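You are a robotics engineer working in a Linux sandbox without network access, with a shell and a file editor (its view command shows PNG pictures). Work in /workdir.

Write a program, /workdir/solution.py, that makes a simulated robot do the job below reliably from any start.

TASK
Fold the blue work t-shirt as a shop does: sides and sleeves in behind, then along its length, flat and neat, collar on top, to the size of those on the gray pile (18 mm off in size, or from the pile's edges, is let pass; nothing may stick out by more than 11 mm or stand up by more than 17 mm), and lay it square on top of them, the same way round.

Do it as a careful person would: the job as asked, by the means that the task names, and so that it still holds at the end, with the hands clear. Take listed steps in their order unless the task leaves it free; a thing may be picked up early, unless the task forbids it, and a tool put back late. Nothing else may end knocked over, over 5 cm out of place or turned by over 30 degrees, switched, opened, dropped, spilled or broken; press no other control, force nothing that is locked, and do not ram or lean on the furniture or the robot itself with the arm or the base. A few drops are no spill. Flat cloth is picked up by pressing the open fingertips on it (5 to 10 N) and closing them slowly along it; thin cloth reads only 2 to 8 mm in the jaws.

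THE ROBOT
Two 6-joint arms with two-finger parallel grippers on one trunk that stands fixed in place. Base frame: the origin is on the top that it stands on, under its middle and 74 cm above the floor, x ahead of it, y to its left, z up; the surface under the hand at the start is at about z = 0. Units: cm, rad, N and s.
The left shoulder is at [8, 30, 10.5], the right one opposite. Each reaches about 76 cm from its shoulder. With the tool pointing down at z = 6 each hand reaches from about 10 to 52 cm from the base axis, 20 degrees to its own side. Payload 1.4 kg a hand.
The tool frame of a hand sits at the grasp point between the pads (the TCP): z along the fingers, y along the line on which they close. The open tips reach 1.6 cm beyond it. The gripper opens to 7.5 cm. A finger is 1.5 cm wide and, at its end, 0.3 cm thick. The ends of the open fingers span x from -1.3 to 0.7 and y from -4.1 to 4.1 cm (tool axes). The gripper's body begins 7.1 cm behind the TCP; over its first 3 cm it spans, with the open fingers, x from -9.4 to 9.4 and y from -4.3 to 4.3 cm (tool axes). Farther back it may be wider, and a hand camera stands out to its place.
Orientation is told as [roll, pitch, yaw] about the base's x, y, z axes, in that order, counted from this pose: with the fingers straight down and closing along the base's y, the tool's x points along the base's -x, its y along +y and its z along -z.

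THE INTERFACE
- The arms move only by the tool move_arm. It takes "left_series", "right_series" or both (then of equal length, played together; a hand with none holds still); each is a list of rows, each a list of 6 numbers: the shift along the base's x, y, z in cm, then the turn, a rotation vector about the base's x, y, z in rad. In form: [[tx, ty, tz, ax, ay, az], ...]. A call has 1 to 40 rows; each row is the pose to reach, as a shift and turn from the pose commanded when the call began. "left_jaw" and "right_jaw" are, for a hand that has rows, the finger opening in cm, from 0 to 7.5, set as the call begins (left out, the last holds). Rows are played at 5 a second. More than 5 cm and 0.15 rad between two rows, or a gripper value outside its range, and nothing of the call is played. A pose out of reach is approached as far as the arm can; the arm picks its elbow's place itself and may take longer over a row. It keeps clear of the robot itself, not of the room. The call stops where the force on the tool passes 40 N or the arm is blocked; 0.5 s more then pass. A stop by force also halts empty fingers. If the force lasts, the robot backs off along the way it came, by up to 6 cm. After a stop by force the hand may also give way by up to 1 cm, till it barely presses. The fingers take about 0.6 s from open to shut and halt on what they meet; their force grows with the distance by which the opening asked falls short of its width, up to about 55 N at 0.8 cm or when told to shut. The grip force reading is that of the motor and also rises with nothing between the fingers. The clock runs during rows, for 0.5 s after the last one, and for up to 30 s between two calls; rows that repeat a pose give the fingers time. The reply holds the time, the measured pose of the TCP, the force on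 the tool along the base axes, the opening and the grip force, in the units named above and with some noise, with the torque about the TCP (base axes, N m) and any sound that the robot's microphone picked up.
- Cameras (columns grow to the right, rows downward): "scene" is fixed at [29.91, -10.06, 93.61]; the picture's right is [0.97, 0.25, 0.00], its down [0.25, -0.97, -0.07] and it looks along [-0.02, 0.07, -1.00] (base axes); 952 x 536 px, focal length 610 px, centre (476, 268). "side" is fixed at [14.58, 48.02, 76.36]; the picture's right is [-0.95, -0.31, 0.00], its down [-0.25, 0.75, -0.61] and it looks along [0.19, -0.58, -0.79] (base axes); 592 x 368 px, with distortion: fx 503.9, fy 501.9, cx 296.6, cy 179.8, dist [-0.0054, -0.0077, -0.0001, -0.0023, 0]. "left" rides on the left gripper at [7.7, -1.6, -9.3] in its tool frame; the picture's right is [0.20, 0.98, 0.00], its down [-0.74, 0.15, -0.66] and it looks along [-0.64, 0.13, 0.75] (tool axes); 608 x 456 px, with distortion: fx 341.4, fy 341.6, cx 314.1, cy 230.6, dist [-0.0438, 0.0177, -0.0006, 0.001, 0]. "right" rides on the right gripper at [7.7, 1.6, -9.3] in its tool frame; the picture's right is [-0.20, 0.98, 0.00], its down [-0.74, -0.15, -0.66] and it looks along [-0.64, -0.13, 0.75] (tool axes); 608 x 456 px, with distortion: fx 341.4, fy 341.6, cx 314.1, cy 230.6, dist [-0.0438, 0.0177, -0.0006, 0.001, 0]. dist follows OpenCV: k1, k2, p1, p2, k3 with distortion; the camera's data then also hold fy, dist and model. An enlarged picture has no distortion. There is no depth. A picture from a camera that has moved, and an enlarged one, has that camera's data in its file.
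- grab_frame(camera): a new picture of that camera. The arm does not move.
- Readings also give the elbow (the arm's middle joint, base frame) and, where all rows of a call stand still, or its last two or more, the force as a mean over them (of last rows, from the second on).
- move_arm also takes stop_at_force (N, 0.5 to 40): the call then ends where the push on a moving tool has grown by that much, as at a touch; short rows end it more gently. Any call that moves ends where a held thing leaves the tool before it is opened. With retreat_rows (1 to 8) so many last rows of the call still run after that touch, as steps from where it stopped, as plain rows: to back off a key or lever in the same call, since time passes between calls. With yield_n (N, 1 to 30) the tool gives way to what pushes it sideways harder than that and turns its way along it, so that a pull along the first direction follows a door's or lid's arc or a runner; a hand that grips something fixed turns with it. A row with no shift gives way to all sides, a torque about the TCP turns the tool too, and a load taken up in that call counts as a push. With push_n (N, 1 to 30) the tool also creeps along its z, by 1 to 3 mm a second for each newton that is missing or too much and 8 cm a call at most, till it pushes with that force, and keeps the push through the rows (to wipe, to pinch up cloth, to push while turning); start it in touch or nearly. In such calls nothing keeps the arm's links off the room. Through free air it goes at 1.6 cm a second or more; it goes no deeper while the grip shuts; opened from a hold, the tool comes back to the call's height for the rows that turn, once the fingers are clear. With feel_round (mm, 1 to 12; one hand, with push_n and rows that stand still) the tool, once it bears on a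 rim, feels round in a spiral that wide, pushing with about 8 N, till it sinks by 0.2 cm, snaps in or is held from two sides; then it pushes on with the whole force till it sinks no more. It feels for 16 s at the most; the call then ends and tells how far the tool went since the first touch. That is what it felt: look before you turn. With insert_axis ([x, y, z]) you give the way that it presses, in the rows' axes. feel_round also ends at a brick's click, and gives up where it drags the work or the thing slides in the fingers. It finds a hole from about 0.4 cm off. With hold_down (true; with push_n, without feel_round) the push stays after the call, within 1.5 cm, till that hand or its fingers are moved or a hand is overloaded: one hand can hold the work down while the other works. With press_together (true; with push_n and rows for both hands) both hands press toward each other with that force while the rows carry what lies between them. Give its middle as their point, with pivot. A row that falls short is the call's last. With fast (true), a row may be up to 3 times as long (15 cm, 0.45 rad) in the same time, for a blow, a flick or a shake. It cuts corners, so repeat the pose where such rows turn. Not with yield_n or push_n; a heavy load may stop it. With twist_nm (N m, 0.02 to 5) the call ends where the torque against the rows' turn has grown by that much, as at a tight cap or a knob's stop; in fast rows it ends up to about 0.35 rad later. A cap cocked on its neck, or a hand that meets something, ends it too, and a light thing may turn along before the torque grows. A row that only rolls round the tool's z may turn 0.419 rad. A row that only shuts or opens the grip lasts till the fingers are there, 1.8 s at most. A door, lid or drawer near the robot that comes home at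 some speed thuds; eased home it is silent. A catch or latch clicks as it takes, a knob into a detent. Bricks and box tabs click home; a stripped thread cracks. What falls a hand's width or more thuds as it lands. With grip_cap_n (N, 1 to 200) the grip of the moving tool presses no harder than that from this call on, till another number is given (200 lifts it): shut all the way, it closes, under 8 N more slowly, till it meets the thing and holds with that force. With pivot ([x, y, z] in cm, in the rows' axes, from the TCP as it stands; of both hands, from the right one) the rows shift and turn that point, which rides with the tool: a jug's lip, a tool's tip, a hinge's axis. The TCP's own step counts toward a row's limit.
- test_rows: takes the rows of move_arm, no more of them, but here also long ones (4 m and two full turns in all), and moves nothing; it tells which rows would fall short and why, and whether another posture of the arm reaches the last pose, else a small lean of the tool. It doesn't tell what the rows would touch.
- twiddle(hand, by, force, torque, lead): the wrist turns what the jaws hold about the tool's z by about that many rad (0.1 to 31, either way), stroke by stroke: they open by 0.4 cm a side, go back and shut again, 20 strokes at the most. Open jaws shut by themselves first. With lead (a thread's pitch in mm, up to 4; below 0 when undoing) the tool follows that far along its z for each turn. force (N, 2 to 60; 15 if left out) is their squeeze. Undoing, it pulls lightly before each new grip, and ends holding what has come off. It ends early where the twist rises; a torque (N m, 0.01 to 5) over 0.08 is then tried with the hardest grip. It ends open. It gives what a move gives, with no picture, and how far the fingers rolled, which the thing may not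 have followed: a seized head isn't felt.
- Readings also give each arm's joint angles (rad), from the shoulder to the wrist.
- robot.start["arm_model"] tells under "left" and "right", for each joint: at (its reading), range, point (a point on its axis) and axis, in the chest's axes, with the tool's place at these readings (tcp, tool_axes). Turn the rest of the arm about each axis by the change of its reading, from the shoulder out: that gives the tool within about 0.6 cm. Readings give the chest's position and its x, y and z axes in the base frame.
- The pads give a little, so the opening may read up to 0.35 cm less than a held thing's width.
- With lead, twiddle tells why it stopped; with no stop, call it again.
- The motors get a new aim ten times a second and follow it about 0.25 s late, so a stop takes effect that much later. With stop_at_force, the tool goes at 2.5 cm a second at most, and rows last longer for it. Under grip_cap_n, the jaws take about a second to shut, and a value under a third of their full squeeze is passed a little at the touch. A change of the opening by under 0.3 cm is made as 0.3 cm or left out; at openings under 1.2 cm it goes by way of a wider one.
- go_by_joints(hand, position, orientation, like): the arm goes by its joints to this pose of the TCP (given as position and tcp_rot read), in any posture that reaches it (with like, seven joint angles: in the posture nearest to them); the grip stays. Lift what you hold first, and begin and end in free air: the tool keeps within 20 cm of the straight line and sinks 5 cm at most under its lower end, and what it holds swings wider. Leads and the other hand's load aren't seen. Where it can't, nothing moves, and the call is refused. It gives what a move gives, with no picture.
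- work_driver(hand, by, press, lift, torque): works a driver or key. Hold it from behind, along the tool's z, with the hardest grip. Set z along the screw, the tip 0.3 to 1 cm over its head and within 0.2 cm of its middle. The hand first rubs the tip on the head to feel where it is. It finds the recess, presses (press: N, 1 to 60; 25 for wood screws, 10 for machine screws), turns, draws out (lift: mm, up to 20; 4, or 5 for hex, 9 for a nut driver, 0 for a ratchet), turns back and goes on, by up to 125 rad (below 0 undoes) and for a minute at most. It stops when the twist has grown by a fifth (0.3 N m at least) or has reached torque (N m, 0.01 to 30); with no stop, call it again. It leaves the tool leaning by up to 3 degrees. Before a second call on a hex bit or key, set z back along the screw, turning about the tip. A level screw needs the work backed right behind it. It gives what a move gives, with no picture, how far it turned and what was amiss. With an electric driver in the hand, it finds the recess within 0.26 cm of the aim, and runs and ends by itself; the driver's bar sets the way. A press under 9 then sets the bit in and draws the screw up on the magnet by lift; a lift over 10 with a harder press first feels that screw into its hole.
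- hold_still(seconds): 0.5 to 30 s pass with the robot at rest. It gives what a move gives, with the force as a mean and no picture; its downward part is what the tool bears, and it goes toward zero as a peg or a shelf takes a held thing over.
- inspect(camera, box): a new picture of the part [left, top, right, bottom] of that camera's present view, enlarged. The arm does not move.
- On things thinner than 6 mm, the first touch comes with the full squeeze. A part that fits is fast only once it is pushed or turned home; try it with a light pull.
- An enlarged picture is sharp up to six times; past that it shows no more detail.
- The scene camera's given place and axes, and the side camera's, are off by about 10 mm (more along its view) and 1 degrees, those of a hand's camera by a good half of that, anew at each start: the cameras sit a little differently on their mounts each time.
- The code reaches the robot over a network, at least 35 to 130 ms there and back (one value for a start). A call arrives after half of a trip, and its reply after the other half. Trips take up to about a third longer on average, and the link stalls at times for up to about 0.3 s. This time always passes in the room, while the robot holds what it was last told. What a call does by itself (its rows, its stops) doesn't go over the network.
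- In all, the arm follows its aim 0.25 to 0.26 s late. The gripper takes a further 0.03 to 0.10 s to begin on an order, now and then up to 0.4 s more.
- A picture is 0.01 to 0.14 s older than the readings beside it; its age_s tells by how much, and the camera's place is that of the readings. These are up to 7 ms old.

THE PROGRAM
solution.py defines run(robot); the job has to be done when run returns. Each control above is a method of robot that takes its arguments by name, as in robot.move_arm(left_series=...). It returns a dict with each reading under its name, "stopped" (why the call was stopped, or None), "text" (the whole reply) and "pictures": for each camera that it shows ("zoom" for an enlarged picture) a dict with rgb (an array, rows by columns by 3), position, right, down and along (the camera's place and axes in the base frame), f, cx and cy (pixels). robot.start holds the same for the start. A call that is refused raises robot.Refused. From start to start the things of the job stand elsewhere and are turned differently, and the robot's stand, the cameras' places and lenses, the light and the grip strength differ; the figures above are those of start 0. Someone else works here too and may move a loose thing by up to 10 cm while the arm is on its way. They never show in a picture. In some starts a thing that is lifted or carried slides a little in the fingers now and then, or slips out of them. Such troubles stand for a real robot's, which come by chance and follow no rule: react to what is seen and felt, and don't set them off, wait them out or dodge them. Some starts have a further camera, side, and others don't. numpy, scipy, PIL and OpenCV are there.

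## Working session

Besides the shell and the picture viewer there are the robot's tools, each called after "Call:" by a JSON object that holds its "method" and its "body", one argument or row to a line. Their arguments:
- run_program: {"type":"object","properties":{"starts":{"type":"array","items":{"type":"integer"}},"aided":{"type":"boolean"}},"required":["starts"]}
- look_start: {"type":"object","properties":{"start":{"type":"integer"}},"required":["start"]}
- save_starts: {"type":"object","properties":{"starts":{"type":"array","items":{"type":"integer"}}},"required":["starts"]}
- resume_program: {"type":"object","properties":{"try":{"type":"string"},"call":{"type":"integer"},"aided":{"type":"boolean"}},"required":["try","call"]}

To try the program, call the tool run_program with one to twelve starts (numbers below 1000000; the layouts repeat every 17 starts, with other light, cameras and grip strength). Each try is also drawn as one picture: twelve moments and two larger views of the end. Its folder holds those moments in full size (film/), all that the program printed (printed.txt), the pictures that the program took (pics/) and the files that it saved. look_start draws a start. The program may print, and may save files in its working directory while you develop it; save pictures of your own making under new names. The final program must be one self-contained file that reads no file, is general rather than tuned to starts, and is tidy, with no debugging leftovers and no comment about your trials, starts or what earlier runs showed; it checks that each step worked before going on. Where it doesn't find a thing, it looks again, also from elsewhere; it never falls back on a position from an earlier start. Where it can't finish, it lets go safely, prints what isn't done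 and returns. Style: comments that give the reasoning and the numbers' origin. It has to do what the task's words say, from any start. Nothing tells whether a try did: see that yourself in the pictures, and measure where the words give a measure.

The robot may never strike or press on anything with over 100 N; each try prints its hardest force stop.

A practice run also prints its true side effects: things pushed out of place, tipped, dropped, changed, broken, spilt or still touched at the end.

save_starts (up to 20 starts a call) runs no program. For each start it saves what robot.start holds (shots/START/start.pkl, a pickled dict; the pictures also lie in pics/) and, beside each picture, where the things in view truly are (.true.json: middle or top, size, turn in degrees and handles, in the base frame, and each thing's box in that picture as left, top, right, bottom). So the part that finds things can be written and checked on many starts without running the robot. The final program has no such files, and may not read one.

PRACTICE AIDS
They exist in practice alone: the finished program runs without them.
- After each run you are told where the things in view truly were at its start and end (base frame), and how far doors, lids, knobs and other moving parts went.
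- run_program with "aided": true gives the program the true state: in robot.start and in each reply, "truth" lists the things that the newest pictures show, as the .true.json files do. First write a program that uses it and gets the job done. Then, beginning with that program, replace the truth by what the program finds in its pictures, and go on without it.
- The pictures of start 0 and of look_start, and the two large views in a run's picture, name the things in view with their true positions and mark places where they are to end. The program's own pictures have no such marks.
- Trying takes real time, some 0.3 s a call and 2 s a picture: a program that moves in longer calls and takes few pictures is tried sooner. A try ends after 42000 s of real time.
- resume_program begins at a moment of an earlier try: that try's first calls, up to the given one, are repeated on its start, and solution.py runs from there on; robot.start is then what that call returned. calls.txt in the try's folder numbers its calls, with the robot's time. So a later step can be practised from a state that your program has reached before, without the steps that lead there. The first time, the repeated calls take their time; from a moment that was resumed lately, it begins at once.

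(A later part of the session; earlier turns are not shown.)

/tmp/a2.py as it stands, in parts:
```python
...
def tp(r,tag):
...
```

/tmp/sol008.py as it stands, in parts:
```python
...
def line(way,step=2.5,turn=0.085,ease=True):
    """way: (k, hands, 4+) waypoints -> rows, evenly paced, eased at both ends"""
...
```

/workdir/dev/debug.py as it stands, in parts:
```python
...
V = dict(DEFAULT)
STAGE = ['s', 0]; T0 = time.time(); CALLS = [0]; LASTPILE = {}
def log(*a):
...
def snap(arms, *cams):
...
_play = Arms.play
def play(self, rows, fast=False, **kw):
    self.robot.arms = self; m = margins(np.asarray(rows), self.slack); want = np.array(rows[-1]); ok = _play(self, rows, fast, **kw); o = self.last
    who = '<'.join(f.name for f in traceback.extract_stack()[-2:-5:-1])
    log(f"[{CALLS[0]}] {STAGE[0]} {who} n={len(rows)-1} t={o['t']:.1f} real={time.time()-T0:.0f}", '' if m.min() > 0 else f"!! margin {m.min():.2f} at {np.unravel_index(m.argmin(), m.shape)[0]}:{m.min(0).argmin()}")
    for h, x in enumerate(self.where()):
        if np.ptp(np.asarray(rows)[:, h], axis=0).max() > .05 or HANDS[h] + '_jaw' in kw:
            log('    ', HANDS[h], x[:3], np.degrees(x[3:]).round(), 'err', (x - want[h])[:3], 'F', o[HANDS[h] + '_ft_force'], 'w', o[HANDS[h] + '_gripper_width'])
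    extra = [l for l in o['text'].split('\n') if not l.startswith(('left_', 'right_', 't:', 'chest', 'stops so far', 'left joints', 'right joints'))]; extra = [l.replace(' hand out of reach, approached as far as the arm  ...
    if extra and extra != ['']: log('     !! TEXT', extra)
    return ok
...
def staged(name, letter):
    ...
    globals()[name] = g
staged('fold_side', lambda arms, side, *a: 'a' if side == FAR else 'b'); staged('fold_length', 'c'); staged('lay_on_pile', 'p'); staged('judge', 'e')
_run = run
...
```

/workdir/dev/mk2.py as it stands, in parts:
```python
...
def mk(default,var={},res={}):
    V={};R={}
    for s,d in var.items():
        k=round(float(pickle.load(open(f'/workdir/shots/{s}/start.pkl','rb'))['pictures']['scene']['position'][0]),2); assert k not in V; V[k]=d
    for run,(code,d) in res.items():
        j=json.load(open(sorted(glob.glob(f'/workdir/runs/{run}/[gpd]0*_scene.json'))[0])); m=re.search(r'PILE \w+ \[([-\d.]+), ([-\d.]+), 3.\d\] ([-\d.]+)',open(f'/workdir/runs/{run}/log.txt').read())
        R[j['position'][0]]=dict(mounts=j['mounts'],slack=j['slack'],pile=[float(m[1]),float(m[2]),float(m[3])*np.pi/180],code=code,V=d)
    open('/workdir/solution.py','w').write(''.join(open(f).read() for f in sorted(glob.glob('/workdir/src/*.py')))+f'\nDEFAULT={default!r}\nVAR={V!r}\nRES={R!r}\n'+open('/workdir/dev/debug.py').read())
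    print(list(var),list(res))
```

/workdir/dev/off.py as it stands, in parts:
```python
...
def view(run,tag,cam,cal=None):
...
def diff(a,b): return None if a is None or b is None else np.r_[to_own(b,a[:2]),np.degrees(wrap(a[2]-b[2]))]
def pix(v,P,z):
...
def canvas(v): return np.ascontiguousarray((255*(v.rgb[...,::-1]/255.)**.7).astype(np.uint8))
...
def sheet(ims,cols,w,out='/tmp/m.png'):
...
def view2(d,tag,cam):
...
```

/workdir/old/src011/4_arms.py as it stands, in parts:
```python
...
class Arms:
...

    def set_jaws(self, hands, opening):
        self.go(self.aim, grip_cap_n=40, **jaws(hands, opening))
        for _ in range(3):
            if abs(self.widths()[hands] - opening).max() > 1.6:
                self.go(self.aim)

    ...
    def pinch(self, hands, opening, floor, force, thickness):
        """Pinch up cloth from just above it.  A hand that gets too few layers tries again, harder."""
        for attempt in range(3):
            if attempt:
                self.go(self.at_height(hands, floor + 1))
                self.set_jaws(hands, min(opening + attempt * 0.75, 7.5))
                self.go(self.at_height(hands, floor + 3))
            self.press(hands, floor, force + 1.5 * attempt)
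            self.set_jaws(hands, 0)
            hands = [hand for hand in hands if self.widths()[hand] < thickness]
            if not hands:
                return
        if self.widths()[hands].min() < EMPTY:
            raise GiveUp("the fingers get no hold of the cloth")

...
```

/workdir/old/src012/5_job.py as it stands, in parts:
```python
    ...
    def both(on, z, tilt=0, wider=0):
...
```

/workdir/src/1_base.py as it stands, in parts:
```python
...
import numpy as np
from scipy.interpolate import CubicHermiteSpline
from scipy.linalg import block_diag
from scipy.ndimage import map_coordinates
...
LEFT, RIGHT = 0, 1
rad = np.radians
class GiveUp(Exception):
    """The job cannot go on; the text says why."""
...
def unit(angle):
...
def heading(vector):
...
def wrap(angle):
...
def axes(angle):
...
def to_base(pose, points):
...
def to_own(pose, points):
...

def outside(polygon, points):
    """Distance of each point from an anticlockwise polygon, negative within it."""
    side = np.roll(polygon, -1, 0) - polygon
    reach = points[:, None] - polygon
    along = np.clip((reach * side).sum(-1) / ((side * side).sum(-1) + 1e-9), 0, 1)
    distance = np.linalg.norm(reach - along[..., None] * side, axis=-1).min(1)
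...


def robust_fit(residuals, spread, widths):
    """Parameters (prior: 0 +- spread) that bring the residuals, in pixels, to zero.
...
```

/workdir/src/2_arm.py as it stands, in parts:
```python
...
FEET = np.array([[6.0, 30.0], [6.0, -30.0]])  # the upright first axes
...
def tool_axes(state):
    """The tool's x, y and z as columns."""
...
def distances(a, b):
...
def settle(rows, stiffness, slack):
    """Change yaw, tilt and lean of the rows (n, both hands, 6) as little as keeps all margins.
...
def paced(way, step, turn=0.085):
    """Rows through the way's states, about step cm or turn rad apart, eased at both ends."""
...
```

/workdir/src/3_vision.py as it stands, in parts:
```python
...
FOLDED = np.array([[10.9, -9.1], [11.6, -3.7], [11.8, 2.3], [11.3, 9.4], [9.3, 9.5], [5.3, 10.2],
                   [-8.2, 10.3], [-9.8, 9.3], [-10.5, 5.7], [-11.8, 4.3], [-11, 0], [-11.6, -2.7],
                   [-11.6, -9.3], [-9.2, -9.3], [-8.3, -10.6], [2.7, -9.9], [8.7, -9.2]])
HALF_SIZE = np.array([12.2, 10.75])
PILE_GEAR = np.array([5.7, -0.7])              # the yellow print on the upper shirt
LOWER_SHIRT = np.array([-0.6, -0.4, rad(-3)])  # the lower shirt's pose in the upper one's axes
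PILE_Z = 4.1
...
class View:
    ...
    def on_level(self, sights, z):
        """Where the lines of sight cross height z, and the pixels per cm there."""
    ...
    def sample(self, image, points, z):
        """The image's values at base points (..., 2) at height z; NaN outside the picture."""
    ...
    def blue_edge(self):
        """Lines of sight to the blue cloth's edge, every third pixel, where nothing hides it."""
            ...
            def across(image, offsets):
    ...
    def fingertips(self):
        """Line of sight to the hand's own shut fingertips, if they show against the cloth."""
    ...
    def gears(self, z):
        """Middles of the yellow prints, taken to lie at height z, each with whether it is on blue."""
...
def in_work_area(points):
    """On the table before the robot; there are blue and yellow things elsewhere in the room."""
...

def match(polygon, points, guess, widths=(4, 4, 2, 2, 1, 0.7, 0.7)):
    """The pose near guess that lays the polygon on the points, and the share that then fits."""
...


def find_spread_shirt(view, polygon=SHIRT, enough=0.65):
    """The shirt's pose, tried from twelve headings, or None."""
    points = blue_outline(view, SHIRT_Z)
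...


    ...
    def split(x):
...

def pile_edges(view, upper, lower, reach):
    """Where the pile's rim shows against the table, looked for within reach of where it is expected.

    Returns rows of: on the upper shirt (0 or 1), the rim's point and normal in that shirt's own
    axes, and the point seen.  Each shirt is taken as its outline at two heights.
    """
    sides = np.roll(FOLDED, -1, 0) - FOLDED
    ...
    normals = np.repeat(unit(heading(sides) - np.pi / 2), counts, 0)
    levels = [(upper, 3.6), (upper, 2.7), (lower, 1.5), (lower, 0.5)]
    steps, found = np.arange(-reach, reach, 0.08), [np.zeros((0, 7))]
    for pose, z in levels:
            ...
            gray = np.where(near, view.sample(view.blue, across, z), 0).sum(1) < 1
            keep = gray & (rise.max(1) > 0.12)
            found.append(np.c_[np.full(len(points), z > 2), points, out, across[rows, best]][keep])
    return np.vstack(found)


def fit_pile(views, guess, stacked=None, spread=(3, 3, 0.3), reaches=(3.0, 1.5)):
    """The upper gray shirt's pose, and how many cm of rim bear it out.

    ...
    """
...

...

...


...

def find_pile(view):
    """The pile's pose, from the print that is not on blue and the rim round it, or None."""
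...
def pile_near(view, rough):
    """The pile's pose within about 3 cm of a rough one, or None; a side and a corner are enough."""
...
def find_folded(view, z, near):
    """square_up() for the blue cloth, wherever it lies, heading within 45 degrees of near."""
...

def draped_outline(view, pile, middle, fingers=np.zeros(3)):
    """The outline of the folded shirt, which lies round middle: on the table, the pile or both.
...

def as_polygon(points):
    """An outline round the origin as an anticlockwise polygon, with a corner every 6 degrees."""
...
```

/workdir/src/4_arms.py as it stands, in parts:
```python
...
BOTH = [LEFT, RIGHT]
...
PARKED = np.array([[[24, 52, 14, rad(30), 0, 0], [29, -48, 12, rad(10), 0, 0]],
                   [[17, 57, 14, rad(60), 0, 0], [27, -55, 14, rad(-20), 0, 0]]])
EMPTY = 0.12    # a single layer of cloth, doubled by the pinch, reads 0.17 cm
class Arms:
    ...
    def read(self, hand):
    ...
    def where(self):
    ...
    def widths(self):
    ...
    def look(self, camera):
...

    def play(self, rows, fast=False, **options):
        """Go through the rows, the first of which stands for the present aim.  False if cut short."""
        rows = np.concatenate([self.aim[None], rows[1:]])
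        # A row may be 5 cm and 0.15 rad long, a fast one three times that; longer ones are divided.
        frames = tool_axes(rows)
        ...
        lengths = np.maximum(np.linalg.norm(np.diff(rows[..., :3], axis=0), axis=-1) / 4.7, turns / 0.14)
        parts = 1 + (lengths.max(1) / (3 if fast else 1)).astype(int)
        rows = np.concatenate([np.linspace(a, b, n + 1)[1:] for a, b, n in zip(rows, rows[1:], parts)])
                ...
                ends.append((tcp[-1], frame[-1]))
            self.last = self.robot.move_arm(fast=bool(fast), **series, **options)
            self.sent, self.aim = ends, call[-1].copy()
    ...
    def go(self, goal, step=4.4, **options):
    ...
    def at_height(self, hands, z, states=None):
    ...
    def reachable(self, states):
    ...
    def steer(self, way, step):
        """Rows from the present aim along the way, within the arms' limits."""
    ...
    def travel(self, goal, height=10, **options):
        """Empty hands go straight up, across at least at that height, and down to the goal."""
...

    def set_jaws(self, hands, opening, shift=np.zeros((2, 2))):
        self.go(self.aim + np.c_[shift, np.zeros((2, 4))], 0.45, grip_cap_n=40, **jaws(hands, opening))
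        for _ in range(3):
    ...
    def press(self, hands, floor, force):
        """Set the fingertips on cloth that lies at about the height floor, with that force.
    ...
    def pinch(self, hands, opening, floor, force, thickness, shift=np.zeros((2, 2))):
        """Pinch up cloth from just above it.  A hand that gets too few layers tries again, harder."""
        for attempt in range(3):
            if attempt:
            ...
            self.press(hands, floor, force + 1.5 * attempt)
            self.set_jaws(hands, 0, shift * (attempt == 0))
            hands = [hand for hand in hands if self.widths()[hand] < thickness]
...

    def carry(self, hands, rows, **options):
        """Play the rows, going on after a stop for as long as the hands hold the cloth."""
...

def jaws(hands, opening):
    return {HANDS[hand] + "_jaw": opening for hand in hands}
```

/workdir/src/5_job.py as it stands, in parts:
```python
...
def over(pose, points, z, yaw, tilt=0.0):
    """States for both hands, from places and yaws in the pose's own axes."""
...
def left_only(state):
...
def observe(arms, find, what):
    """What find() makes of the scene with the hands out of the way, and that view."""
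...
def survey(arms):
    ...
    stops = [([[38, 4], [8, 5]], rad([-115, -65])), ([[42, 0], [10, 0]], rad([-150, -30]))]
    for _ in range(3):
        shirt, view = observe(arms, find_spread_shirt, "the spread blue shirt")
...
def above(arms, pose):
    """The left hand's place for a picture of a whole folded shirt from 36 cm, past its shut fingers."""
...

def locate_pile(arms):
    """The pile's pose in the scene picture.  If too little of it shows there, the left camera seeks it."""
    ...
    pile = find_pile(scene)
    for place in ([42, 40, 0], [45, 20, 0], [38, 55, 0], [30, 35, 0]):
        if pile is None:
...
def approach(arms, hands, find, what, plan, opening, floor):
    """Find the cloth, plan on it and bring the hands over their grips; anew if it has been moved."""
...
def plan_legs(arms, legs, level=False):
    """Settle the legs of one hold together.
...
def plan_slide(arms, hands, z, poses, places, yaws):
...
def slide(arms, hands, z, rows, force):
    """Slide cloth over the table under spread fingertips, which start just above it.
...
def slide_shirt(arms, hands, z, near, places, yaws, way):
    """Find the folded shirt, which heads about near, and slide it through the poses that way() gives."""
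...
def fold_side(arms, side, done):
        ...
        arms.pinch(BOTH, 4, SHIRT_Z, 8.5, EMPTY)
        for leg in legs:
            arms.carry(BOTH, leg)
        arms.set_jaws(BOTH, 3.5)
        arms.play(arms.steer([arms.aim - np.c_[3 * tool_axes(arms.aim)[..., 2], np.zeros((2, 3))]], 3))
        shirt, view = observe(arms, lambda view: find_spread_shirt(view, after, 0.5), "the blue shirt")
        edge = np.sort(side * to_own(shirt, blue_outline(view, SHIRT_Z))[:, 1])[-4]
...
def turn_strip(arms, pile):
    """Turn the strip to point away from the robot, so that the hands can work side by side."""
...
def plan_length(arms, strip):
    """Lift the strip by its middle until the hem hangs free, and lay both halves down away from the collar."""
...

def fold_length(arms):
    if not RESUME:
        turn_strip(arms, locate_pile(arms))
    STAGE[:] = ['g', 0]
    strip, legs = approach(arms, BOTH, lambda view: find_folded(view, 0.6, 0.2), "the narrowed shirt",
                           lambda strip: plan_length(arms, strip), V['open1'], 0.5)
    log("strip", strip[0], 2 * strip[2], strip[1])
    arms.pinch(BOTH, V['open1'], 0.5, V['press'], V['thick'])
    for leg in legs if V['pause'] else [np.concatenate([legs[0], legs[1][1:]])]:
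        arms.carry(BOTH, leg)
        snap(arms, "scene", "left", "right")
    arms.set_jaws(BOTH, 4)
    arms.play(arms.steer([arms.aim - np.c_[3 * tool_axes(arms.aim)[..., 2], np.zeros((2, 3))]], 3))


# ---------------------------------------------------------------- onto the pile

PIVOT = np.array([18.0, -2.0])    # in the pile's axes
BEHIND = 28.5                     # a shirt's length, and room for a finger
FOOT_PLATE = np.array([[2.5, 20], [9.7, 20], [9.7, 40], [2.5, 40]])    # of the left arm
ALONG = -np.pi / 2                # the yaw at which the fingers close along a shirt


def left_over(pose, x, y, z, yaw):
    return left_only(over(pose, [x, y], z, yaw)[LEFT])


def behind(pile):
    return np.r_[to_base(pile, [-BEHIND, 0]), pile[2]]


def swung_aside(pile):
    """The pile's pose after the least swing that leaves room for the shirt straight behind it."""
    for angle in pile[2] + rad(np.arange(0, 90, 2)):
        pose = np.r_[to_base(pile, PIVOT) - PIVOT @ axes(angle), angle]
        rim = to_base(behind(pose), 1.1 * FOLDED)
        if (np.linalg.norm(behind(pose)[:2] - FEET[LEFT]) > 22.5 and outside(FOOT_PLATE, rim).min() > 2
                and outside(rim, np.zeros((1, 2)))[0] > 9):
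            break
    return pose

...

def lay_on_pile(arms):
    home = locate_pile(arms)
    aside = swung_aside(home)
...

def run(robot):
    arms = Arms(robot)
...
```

```bash
cd /workdir; cat > /tmp/a4.py <<'E'
exec(open('/workdir/dev/off.py').read())
ims=[]
for r,tag in (('026_start10','d01'),('026_start3','d01'),('026_start7','f01'),('026_start9','f01')):
    v=view2(r,tag,'scene'); s=8; X,Y=np.meshgrid(70-np.arange(0,80,1/s),60-np.arange(0,110,1/s),indexing='ij'); P=np.stack([X,Y],-1)
    q=pix(v,P.reshape(-1,2),0.5).reshape(*X.shape,2).astype(np.float32); im=cv2.remap(canvas(v),q[...,0],q[...,1],cv2.INTER_CUBIC)
    for k in range(0,900,80): cv2.line(im,(k,0),(k,640),(0,200,0),1); cv2.line(im,(0,k),(880,k),(0,200,0),1)
    ims.append(im)
sheet(ims,2,880)
E
timeout 200 python3 /tmp/a4.py; sed -n '/JUDGE/,$p' runs/026_start7/log.txt | grep -v TRUTH | cut -c1-150
```

```text
JUDGE [-12.78 -10.7 ] [11.52 10.52] -0.3 pile [45.6  35.15  0.68] [47.06 36.44  0.6 ]
[132] f travel<push_pile<lay_on_pile n=21 t=199.6 real=4431 
     left [50.45 20.25  4.25] [-52.   0.  -2.] err [ 0.05 -0.25  0.25] F [-3.3, -0.1, -0.7] w 7.46
     right [ 29.04 -47.98  15.05] [10. -0.  2.] err [0.04 0.02 0.05] F [-1.3, 0.6, -1.7] w 3.96
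[133] f go<push_pile<lay_on_pile n=1 t=200.4 real=4435 
     left [50.38 20.33  3.91] [-52.   0.  -2.] err [-0.02 -0.17  0.21] F [-7.4, 1.5, -1.8] w 7.46
[134] f push_pile<lay_on_pile<g n=9 t=202.8 real=4542 
     left [42.62 27.46  0.36] [-70.  -0. -11.] err [ 0.39 -0.66 -0.34] F [3.9, -2.2, -0.3] w 7.46
     right [ 29.02 -48.03  12.1 ] [10. -0.  1.] err [ 0.02 -0.03  0.1 ] F [1.6, -0.9, 1.1] w 3.96
  PILE f01 [44.0, 39.0, 1.0] 16.0
  PILE f01 [45.6, 40.4, 3.1] 18.0
[137] f push_pile<lay_on_pile<g n=6 t=204.9 real=4574 
     left [43.1  25.83  8.69] [-70.   3. -17.] err [-0.    0.06 -0.31] F [0.1, 0.3, -1.1] w 7.46
[138] f travel<lay_on_pile<g n=33 t=212.2 real=4598 
     left [34.82 38.23 25.91] [115. -28. -23.] err [ 0.03 -0.01 -0.09] F [0.6, -0.2, 1.2] w 7.46
     right [ 28.82 -47.87  11.94] [10.  0. -0.] err [-0.18  0.13 -0.06] F [1.5, -2.0, 1.3] w 3.96
  PILE f02 [45.6, 40.5, 3.1] 18.0
  PILE f02 [44.0, 39.1, 1.0] 16.0
[140] f go<set_jaws<run n=1 t=213.6 real=4604 
     left [34.83 38.2  25.94] [116. -28. -23.] err [ 0.04 -0.04 -0.06] F [-0.5, -0.1, 0.2] w 4.99
     right [ 28.78 -47.88  11.93] [10.  0. -0.] err [-0.22  0.12 -0.07] F [0.2, 0.0, 0.3] w 4.97
[141] f travel<run<run n=13 t=216.9 real=4616 
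     left [16.88 56.89 14.11] [60. -0.  0.] err [-0.12 -0.11  0.11] F [-1.2, -1.7, -1.9] w 4.99
     right [ 27.01 -54.81  13.93] [-19.  -2.   2.] err [ 0.01  0.19 -0.07] F [-2.4, 2.3, -2.0] w 4.97
```

View /tmp/m.png

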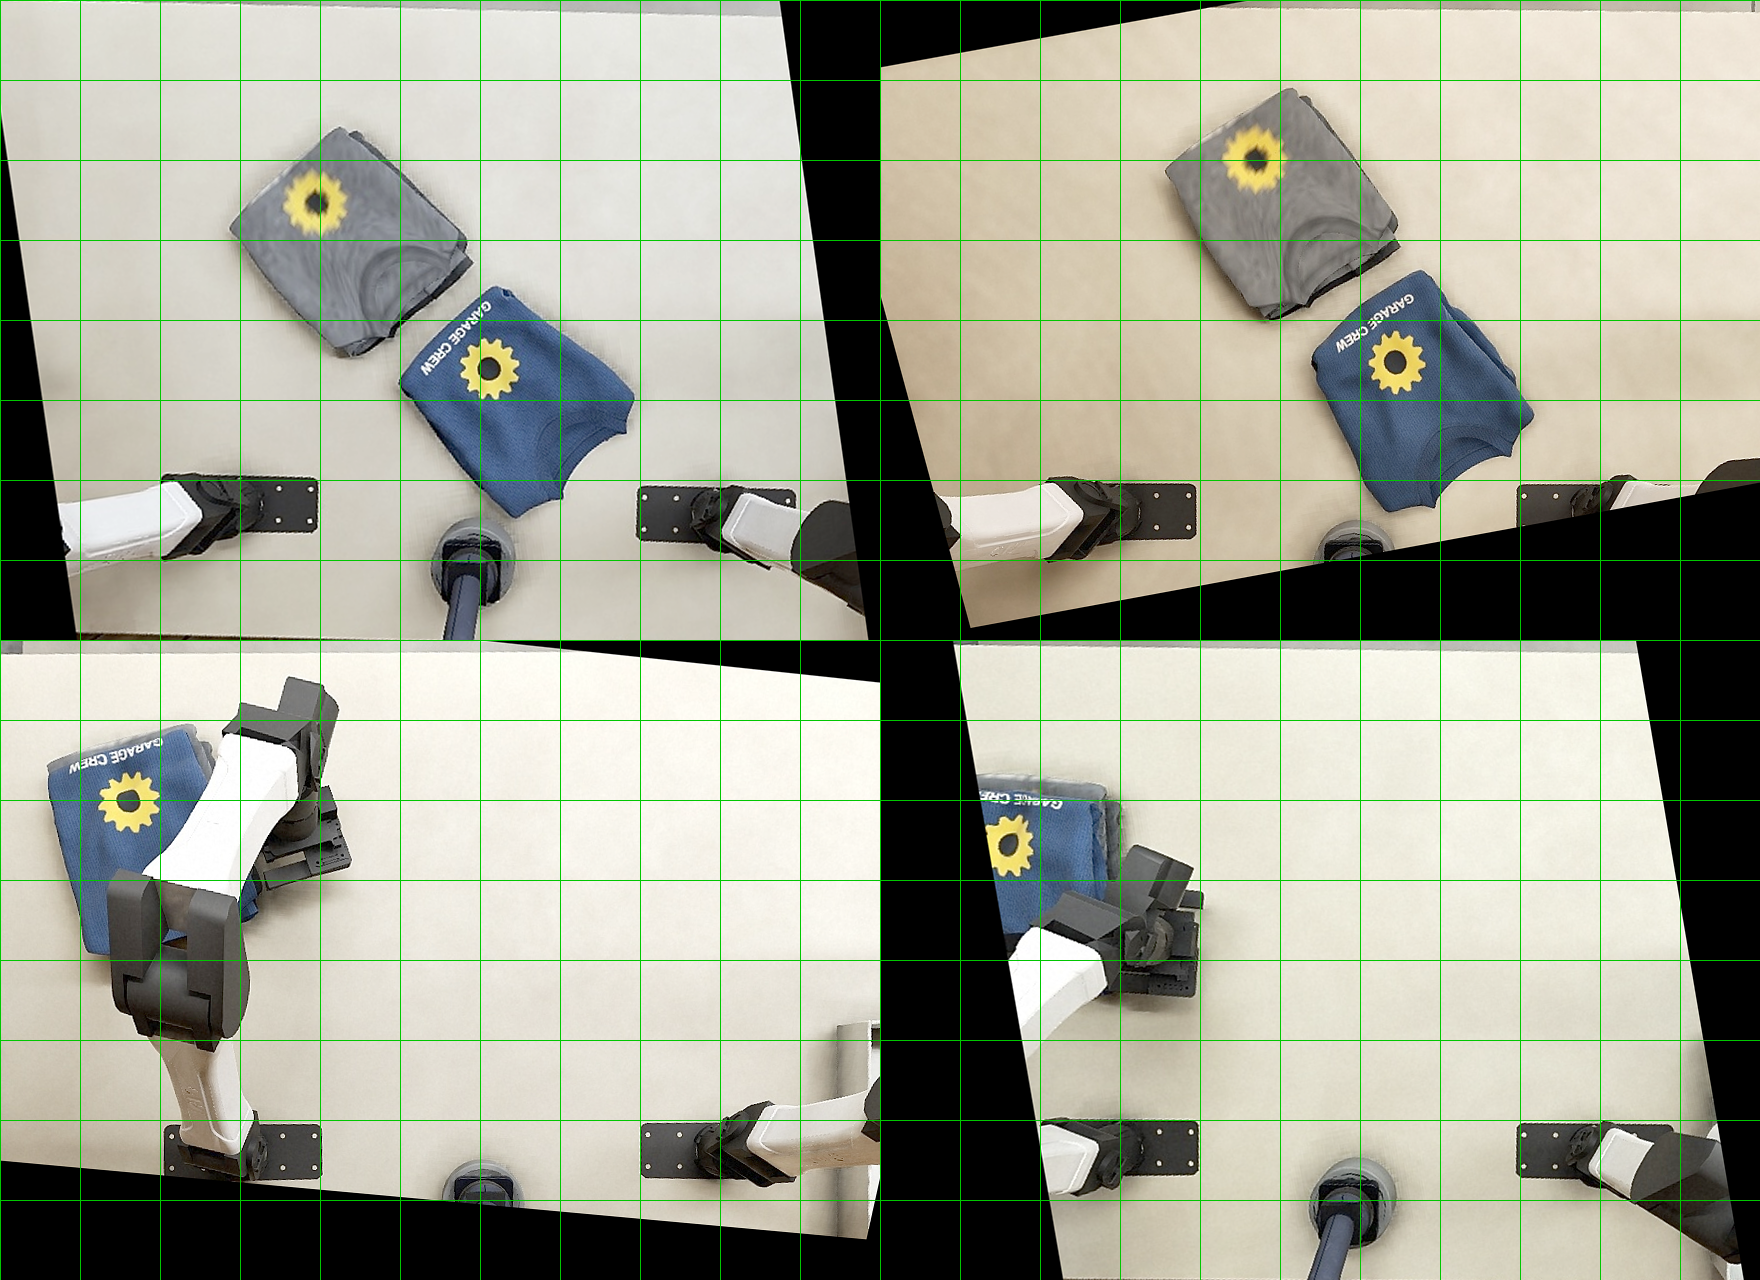

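```bash
cd /workdir; python3 - <<'E'
import re
def sub(f,a,b):
    s=open(f).read(); assert s.count(a)==1,(f,a,s.count(a)); open(f,'w').write(s.replace(a,b))
def cut(f,a,b,new):
    s=open(f).read(); i=s.index(a); j=s.index(b,i) if b else len(s); open(f,'w').write(s[:i]+new+s[j:])
f='src/1_base.py'
sub(f,"from scipy.interpolate import CubicHermiteSpline\n","")
sub(f,'''def outside(polygon, points):''','''def shifted(pose, offset):
    """The pose, moved along its own axes."""
    return np.r_[to_base(pose, offset), pose[2]]


def outside(polygon, points):''')

f='src/3_vision.py'
cut(f,'def pile_edges(view','    """Where the pile','def pile_edges(view, upper, reach):\n')
sub(f,'''    Returns rows of: on the upper shirt (0 or 1), the rim's point and normal in that shirt's own
    axes, and the point seen.  Each shirt is taken as its outline at two heights.
''','''    Returns rows of: the rim's point and normal in the upper shirt's axes, and the point seen.
    Each shirt is taken as its outline at two heights.
''')
sub(f,'''    levels = [(upper, 3.6)''','''    lower = shifted(upper, LOWER_SHIRT[:2]) + [0, 0, LOWER_SHIRT[2]]
    levels = [(upper, 3.6)''')
sub(f,"[np.zeros((0, 7))]","[np.zeros((0, 6))]")
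sub(f,'''            keep = gray & (rise.max(1) > 0.12)
            found.append(np.c_[np.full(len(points), z > 2), points, out, across[rows, best]][keep])
''','''            seen = np.c_[to_own(upper, to_base(pose, points)), out @ axes(pose[2] - upper[2]), across[rows, best]]
            found.append(seen[gray & (rise.max(1) > 0.12)])
''')
cut(f,'def fit_pile(','def find_pile(','''def fit_pile(view, guess, spread, reaches):
    """The upper gray shirt's pose, and how many cm of rim bear it out."""
    def residuals(x):
        return ((to_own(guess + x, seen[:, 4:]) - seen[:, :2]) * seen[:, 2:4]).sum(1)

    pose = guess
    for reach in reaches:
        seen = pile_edges(view, pose, reach)
        change, left = robust_fit(residuals, spread, np.maximum(reach * np.array([0.6, 0.4, 0.25, 0.25]), 0.7))
        pose = guess + change
    return pose, 0.7 * np.sum(abs(left) < 0.45)


def best_pile(view, guesses, enough):
    """The pile's pose that most rim bears out, starting from the guesses; None if not enough does."""
    tries = sorted((fit_pile(view, guess, (1.5, 1.5, 0.2), (3, 1.5)) for guess in guesses), key=lambda t: t[1])
    tries = [fit_pile(view, pose, (3, 3, 0.3), (2, 1.5, 1)) for pose, _ in tries[-4:]]
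    pose, support = max(tries, key=lambda t: t[1], default=(None, 0))
    return pose if support > enough else None


''')
cut(f,'def match(polygon','def find_spread_shirt','''def match(polygon, points, guess, widths=(4, 4, 2, 2, 1, 0.7, 0.7), spread=(20, 20, 1)):
    """The pose near guess that lays the polygon on the points, and the share that then fits."""
    own = to_own(guess, points)
    change, left = robust_fit(lambda x: outside(polygon, to_own(x, own)), spread, widths)
    return shifted(guess, change[:2]) + [0, 0, change[2]], np.mean(abs(left) < 1.5 * widths[-1])


''')
cut(f,'def draped_outline(','def as_polygon','''def folded_outline(view, shirt, pile=None):
    """The outline of the folded shirt, which lies near that pose: on the table, the pile or both.

    It is stiff enough to stand 1 cm out over the pile's edge, and beyond that slopes down by about
    a half.  The camera sees its lowest layer on the near side and its highest on the far side;
    either way that is the height which puts the rim inmost.
    """
    sights, middle, under = view.blue_edge(), shirt[None, :2], 0
    points = view.on_level(sights, PILE_Z)[0]
    for _ in range(4):
        if pile is not None:
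            under = np.clip(PILE_Z - 0.5 * (outside(FOLDED, to_own(pile, points)) - 1), 0, PILE_Z)
        low, high = (view.on_level(sights, under + layer)[0] for layer in (0.5, 1.9))
        points = np.where(distances(low, middle) < distances(high, middle), low, high)
    return points[in_work_area(points)]


''')
s=open(f).read().rstrip('\n')
open(f,'w').write(s+'''


def find_shape(view, shape, guess, pile=None):
    """The folded shirt's pose, from what shows of its known outline (a third will do), or None."""
    points = folded_outline(view, guess, pile)
    if len(points) < 40:
        return None
    pose, share = match(shape, points, guess, (8, 8, 4, 4, 2, 1, 0.7, 0.7), (10, 10, 0.3))
    return pose if share > 0.6 else None


''')

f='src/4_arms.py'
sub(f,"def play(self, rows, fast=False, **options):","def play(self, rows, **options):")
sub(f,"long, a fast one three times that; longer","long; longer")
sub(f,"(lengths.max(1) / (3 if fast else 1)).astype(int)","lengths.max(1).astype(int)")
sub(f,"fast=bool(fast), ","")
cut(f,"    def set_jaws(","        for _ in range(3):",'''    def set_jaws(self, hands, opening):
        self.go(self.aim, grip_cap_n=40, **jaws(hands, opening))
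''')
sub(f,", shift=np.zeros((2, 2))):\n        \"\"\"Pinch","):\n        \"\"\"Pinch")
sub(f,"hands, 0, shift * (attempt == 0))","hands, 0)")
cut(f,"    def carry(","def jaws(",'''    def carry(self, hands, rows):
        """Play the rows from the nearest one on, and go on after a stop while those hands hold cloth."""
        for _ in range(4):
            rows = rows[np.linalg.norm((rows - self.aim)[..., :3], axis=(1, 2)).argmin():]
            done = len(rows) < 2 or self.play(rows)
            if np.any(self.widths()[hands] < EMPTY):
                return False
            if done:
                return True
            rows = rows[1:]
        return False

    def lift_and_lay(self, up, down, opening):
        """Carry the cloth along both legs and let go.  Lost by a hand on the way up, it is laid back."""
        self.carry([], down if self.carry(BOTH, up) else up[::-1])
        self.set_jaws(BOTH, opening)
        back_off = np.c_[3 * tool_axes(self.aim)[..., 2], np.zeros((2, 3))]
        self.play(self.steer([self.aim - back_off], 3))


''')

f='src/5_job.py'
cut(f,"def locate_pile(arms):","    for place in ([42",'''def locate_pile(arms, expected=None):
    """The pile's pose in the scene picture.  If too little of it shows there, the left camera seeks it."""
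    arms.travel(arms.reachable(PARKED[1]), **jaws([LEFT], 0))
    scene = arms.look("scene")
    pile = find_pile(scene)
    if pile is None and expected is not None:
        pile = pile_near(scene, expected)
''')
cut(f,'''        for leg in legs:
            arms.carry(BOTH, leg)''',"        shirt, view = observe(arms, lambda view: find_spread_shirt(view, after","        arms.lift_and_lay(*legs, 3.5)\n")
cut(f,"def fold_length(arms):","def run(robot):",'''def fold_length(arms):
    """Fold the strip in half.  Returns the folded shirt's outline in its own axes."""
    turn_strip(arms, locate_pile(arms))
    STAGE[:] = ['g', 0]
    for _ in range(3):
        strip, legs = approach(arms, BOTH, lambda view: find_folded(view, 0.6, 0.2), "the narrowed shirt",
                               lambda strip: plan_length(arms, strip), 6, 0.5)
        log("strip", strip[0], 2 * strip[2], strip[1])
        arms.pinch(BOTH, 6, 0.5, 8, 0.3)
        arms.lift_and_lay(*legs, 4)
        (shirt, lines, half_length), view = observe(arms, lambda view: find_folded(view, 1.2, 0.2), "the folded shirt")
        log("package", shirt, 2 * half_length, np.polyval(lines[0] - lines[1], [3 - half_length, half_length]))
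        if half_length < 16:
            return as_polygon(to_own(shirt, folded_outline(view, shirt)))
        if half_length < 21:
            break
    raise GiveUp("the fold along the length doesn't hold")


# ---------------------------------------------------------------- onto the pile
# Only the left hand reaches the pile.  A folded shirt that hangs from one hand falls open, and one
# that is drawn sideways unrolls; drawn straight ahead by its fold, it keeps its shape.  The left
# arm stands where it would have to start from, so the pile is swung aside and later pushed back.

BEHIND = 28.5         # from middle to middle: a shirt's length, and room for a finger
FOOT_PLATE = np.array([[2.5, 20], [9.7, 20], [9.7, 40], [2.5, 40]])    # the left arm's; the right is mirrored
POST_RADIUS = 5.3
ALONG = -np.pi / 2    # the yaw at which the fingers close along a shirt
LAG = 0.8             # by which the soft joints leave a slid thing short


def left_over(pose, x, y, z, yaw=ALONG):
    return left_only(over(pose, [x, y], z, yaw)[LEFT])


def swung_aside(view, pile, shirt):
    """The pile's pose after the least swing that leaves room for the shirt straight behind it.

    The pivots lie ahead of its middle, so that a push on its right side can undo the swing.
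    """
    def cost(pose):
        place = shifted(pose, [-BEHIND, 0])
        rim = to_base(place, FOLDED)
        swept = np.vstack([to_base(on_way, FOLDED[:5]) for on_way in np.linspace(place, shirt, 8)[:5]])
        room = [outside(FOOT_PLATE, abs(rim)).min() - 3, outside(rim, np.zeros((1, 2)))[0] - POST_RADIUS - 2.5,
                outside(FOLDED, to_own(pile, swept)).min() - 3, np.linalg.norm(place[:2] - FEET[LEFT]) - 22.5,
                50 - np.linalg.norm(to_base(pose, [-6, -HALF_SIZE[1]]) - FEET[LEFT])]
        unseen = np.isnan(view.sample(view.light, np.vstack([rim, to_base(pose, FOLDED)]), 3)).mean()
        moved = np.linalg.norm(pose[:2] - pile[:2]) + 15 * (pose[2] - pile[2])
        return moved + 40 * unseen - 20 * np.minimum(room, 0).sum()

    return min((shifted(shifted(pile, pivot) + [0, 0, swing], -pivot)
                for pivot in np.array([[12, 0], [12, 3], [16, 0], [22, 0]]) for swing in rad(np.arange(10, 90, 2))),
               key=cost)


def arc(start, end):
    """Poses on the even turn from start to end and on by the lag; and where to lead the pile for it.

    Friction acts on the pile as on a ring of 8.8 cm radius.  So it turns about a pivot at distance
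    r when it is led by the point at 8.8 ** 2 / r on the other side of its middle.
    """
    turn, chord = wrap(end[2] - start[2]) + 1e-6, end[:2] - start[:2]
    length = np.linalg.norm(chord) + 1e-6
    shares = np.linspace(0, 1 + LAG / max(length, 2), 7)
    places = length * np.sin(shares * turn / 2) / np.sin(turn / 2) * unit(heading(chord) + (shares - 1) * turn / 2).T
    lead = np.clip(8.8 ** 2 * turn / length, -6, 6) * unit(heading(chord) - start[2] - (turn + np.pi) / 2)
    return start + np.c_[places.T, shares * turn], lead


def swing_pile(arms, pile, goal):
    """Slide the pile under the left hand's fingertips.  False if it no longer lies where it was seen."""
    poses, lead = arc(pile, goal)
    # Its corner would brush the shirt, so the way bulges forward.
    bulge = min(3 * abs(goal[2] - pile[2]), 2) * np.sin(np.linspace(0, np.pi, len(poses)))
    (rows,) = plan_slide(arms, [LEFT], PILE_Z, [shifted(pose, [x, 0]) for pose, x in zip(poses, bulge)], lead, 0)
    arms.travel(arms.at_height([LEFT], PILE_Z + 4, rows[0]), **jaws([LEFT], 7.5))
    misses = [np.linalg.norm(to_own(pile, gear) - PILE_GEAR) for gear, _ in arms.look("left").gears(PILE_Z)]
    log("gears", misses)
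    if 3.5 < min(misses, default=0) < 14:
        return False
    slide(arms, [LEFT], PILE_Z, rows, 8)
    return True


def follow_pile(arms, pile):
    """The cloth may catch on the pile's edge and take it along; the hand's camera sees its front."""
    seen = best_pile(arms.look("left"), [shifted(pile, [x, 0]) for x in (0, 3.5)], 8)
    shift = 0 if seen is None else to_own(pile, to_base(seen, [11.7, 0]))[0] - 11.7
    log("FOLLOW", shift)
    return shifted(pile, [shift, 0]) if shift > 0.8 else pile    # the cameras may differ by that much


def track(arms, pile, shape, behind):
    """The held shirt's pose in the pile's axes; its middle is expected so far behind the fingers.

    Shirt and pile are compared in the same camera, so that its errors cancel.  Within 13 cm of the
    fingers the cloth is bent up and doesn't count.
    """
    fingers = arms.where()[LEFT, :2]
    pose = shifted(pile, [to_own(pile, fingers)[0] - behind, 0])
    points = folded_outline(arms.look("scene"), pose, pile)
    points = points[np.linalg.norm(points - fingers, axis=1) > 13]
    expected, share = to_own(pile, pose[:2])[0], 0
    if len(points) > 15:
        pose, share = match(shape, points, pose, (3, 2, 1.5, 1, 0.7, 0.7), (2.5, 1, 0.07))
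    pose = np.r_[to_own(pile, pose[:2]), pose[2] - pile[2]]
    log("DRAG expected", round(expected, 1), "seen", pose * [1, 1, 57], "tail", to_base(pose, [-8, 0]), len(points), round(share, 2))
    return pose


def draw_up(arms, pile, shape, shirt, draped):
    """Take the middle of the fold and draw the shirt up onto the pile.  Returns the pile's pose."""
    grip = np.array([shape[abs(shape[:, 1]) < 4, 0].max() - V['gx'], V['gy']])
    floor = 1 + PILE_Z * (to_own(pile, to_base(shirt, grip))[0] > -HALF_SIZE[0] - 2)
    approach(arms, [LEFT], lambda view: find_shape(view, shape, shirt, pile if draped else None), "the folded shirt",
             lambda pose: plan_legs(arms, [np.array([left_over(pose, *grip, floor + z) for z in (0, 3)])]), V['open2'], floor)
    arms.pinch([LEFT], V['open2'], floor, 7, 0.3)

    def draw(*way):
        return arms.carry([LEFT], arms.steer([left_over(pile, x, grip[1] + y, z) for x, y, z in way], 2.2))

    # Drawn low, the cloth would bend over the pile's edge and catch there.  So the hand stays high
    # until the collar is off the table, and meanwhile steers it onto the pile's middle line.
    (x, y), peak = to_own(pile, arms.aim[LEFT, :2]) - [0, grip[1]], V['peak']
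    if x < -4:
        if not draw([x + 2, y, 8], [max(x + 3, -8), 0, 0.85 * peak]):
            return pile
        snap(arms, "left")
        y = np.clip(-V['gain'] * to_base(track(arms, pile, shape, 9.5 - 0.35 * peak), [-8, 0])[1], -2, 2)
        held = draw([max(x + 3, -5), y, 0.95 * peak], [10 - 0.7 * peak, y, peak], [3, y, (peak + 8) / 2], [4.3, y / 2, 7.5])
    else:
        held = draw([x, y, 7])
    for rest, z, behind in ((1.5, 6.5, 7.7), (0, 6.0, 8.4)):
        if not held:
            return pile
        pile = follow_pile(arms, pile)
        x = to_own(pile, arms.aim[LEFT, :2])[0] + max(V['bias'] - rest - track(arms, pile, shape, behind)[0], 0)
        held = draw([x, 0, z])
    pile = follow_pile(arms, pile)
    track(arms, pile, shape, 8.6)
    # The hand moves on as it opens, or the hind finger would push up a wrinkle.
    x = to_own(pile, arms.aim[LEFT, :2])[0]
    arms.play(arms.steer([left_over(pile, x + 1.7, grip[1], 6)], 1.3), **jaws([LEFT], 4.5))
    arms.play(arms.steer([left_over(pile, x + 2.2, grip[1], 10)], 2.2))
    return pile


def pat(arms, pile):
    """Press the fold flat, where the pinches have left it standing."""
    for y in (4, -4):
        arms.travel(settle([left_over(pile, 8.5, y, 9.5, 0)], [3, 1e4, 0.3], arms.slack)[0], 9.5, **jaws([LEFT], 7.5))
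        arms.press([LEFT], 5.2, 6)
        arms.play(arms.steer([arms.at_height([LEFT], 10)], 2.5))


def edges_off(arms, pile):
    """By how much the shirt's back, right, front and left edges stand out beyond the pile's."""
    def find(view):
        points = to_own(pile, folded_outline(view, pile, pile))
        return np.r_[-points.min(0), points.max(0)] - np.tile(HALF_SIZE, 2) if len(points) > 40 else None

    edges = observe(arms, find, "the shirt on the pile")[0]
    log("JUDGE", edges)
    snap(arms, "side")
    return edges


def push_pile(arms, pile, goal):
    """Push the pile by its right side, with both fingers just above the table."""
    poses, lead = arc(pile, goal)

    def beside(pose, gap, z):    # the fingers lean away from the shirt on top
        return left_over(pose, lead[0], -HALF_SIZE[1] - 0.5 - gap, z) + [[0, 0, 0, 0, 0, rad(-15)], [0] * 6]

    way = [beside(pile, 3.5, 2), beside(pile, 3, 0.9), *(beside(pose, 0, 0.9) for pose in poses),
           beside(poses[-1], 2.5, 1.5), beside(poses[-1], 3, 6)]
    (rows,) = plan_legs(arms, [paced(way, 1.7)], True)
    arms.travel(rows[0], 12, **jaws([LEFT], 7.5))
    arms.carry([], rows)


def put_back(arms, pile, home):
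    """Push the pile home, and see by the shirt on top where it has got to.  True if it is there."""
    shape = as_polygon(to_own(pile, folded_outline(arms.look("scene"), pile, pile)))
    for _ in range(2):
        push_pile(arms, pile, home)
        arms.travel(arms.reachable(PARKED[1]), 13, **jaws([LEFT], 0))
        pile = find_shape(arms.look("scene"), shape, home, home)
        if pile is None:
            arms.travel(above(arms, home), 13)
            pile = find_shape(arms.look("left"), shape, home, home)
        log("BACK", None if pile is None else [to_own(home, pile[:2]), np.degrees(pile[2] - home[2])])
        if pile is None or to_own(home, pile[:2])[1] > -2.5:
            break
    return pile is not None and np.linalg.norm(pile[:2] - home[:2]) < 5 and abs(pile[2] - home[2]) < rad(30)


def lay_on_pile(arms, shape):
    home = locate_pile(arms)
    (shirt, _, _), view = observe(arms, lambda view: find_folded(view, 1.2, 0.2), "the folded shirt")
    place = shifted(swung_aside(view, home, shirt), [-BEHIND, 0])
    slide_shirt(arms, [LEFT], 1.2, 0.2, [1, 0], ALONG, lambda pose: [place + np.r_[LAG * unit(heading(place - pose)), 0]])
    shirt, _ = observe(arms, lambda view: find_shape(view, shape, place), "the folded shirt")
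    log("SLID", place, to_own(place, shirt[:2]), np.degrees(shirt[2] - place[2]))
    STAGE[:] = ['q', 0]
    pile, goal = home, shifted(np.r_[shirt[:2], place[2]], [BEHIND, 0])
    try:
        for _ in range(3):
            if swing_pile(arms, pile, goal):
                pile = goal
                pile = locate_pile(arms, goal)
            elif pile is home:
                pile = home = locate_pile(arms)
            else:
                pile = locate_pile(arms)
            miss = to_own(pile, shirt[:2]) + [BEHIND, 0]
            log("ASIDE", goal, to_own(goal, pile[:2]), np.degrees(pile[2] - goal[2]), "miss", miss)
            if -3 < miss[0] < 1.5 and abs(miss[1]) < 2.5:
                break
        STAGE[:] = ['d', 0]
        for attempt in range(3):
            pile = draw_up(arms, pile, shape, shirt, attempt > 0)
            STAGE[:] = ['e', 10 * attempt]
            edges = edges_off(arms, pile)
            shirt = shifted(pile, (edges[2:] - edges[:2]) / 2)
            if edges[0] - edges[2] < 2.6:
                break
        pat(arms, pile)
        edges = edges_off(arms, pile)
    finally:
        STAGE[:] = ['f', 0]
        if pile is not home and not put_back(arms, pile, home):
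            print("Not done: the pile isn't seen to be back in its place.")
    arms.travel(above(arms, home), 13)
    snap(arms, "left")
    if abs(edges).max() > 1.8:
        raise GiveUp("an edge of the shirt is %.1f cm off the pile's" % abs(edges).max())


''')
sub(f,'''        fold_length(arms)
''','''        shape = fold_length(arms)
''')
sub(f,"        lay_on_pile(arms)\n","        lay_on_pile(arms, shape)\n")
f='dev/debug.py'
sub(f,"def play(self, rows, fast=False, **kw):","def play(self, rows, **kw):")
sub(f,"_play(self, rows, fast, **kw)","_play(self, rows, **kw)")
sub(f,"; staged('judge', 'e')","")
E
cat > /tmp/a5.py <<'E'
exec(open('/tmp/a2.py').read().split("if __name__")[0])
for n in [0,1,3,4,6,7,8,9,10,14,15]:
    r=f'026_start{n}'; v=view2(r,'d01','scene'); p0=pile=pile_near(v,tp(r,'d01')); out=[]; t0=time.process_time()
    for tag in 'd04 d05 d06 d07'.split():
        l=view2(r,tag,'left'); seen=best_pile(l,[shifted(pile,[x,0]) for x in (0,3.5)],8)
        shift=np.nan if seen is None else to_own(pile,to_base(seen,[11.7,0]))[0]-11.7
        out.append('%.1f/%.1f'%(to_own(p0,pile[:2])[0]+shift,diff(tp(r,tag),tp(r,'d01'))[0]))
        if shift>.8: pile=shifted(pile,[shift,0])
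    print(n,*out,round(time.process_time()-t0,1))
E
timeout 300 python3 /tmp/a5.py
```

```text
0 -0.4/0.0 2.0/2.2 3.0/3.2 3.0/3.2 0.5
1 -1.3/0.1 -0.3/0.6 nan/1.0 nan/2.3 0.6
3 0.1/0.0 1.3/1.2 1.0/1.2 nan/1.2 0.7
4 -0.1/0.0 0.8/0.1 1.0/0.1 nan/0.1 0.7
6 -0.7/0.0 1.4/1.5 2.9/3.0 3.5/3.7 0.7
7 -0.2/0.0 1.2/1.1 2.6/2.2 2.6/2.2 0.6
8 -0.2/0.0 0.0/0.0 0.0/0.0 nan/0.0 0.7
9 0.3/0.7 1.5/1.8 1.4/1.8 1.4/1.9 0.7
10 0.7/1.0 3.5/3.7 7.4/7.5 8.9/9.0 0.7
14 -0.4/0.0 1.4/1.3 1.4/1.3 1.6/1.3 0.7
15 -0.4/0.0 0.4/0.5 0.7/0.5 nan/0.5 0.7
```

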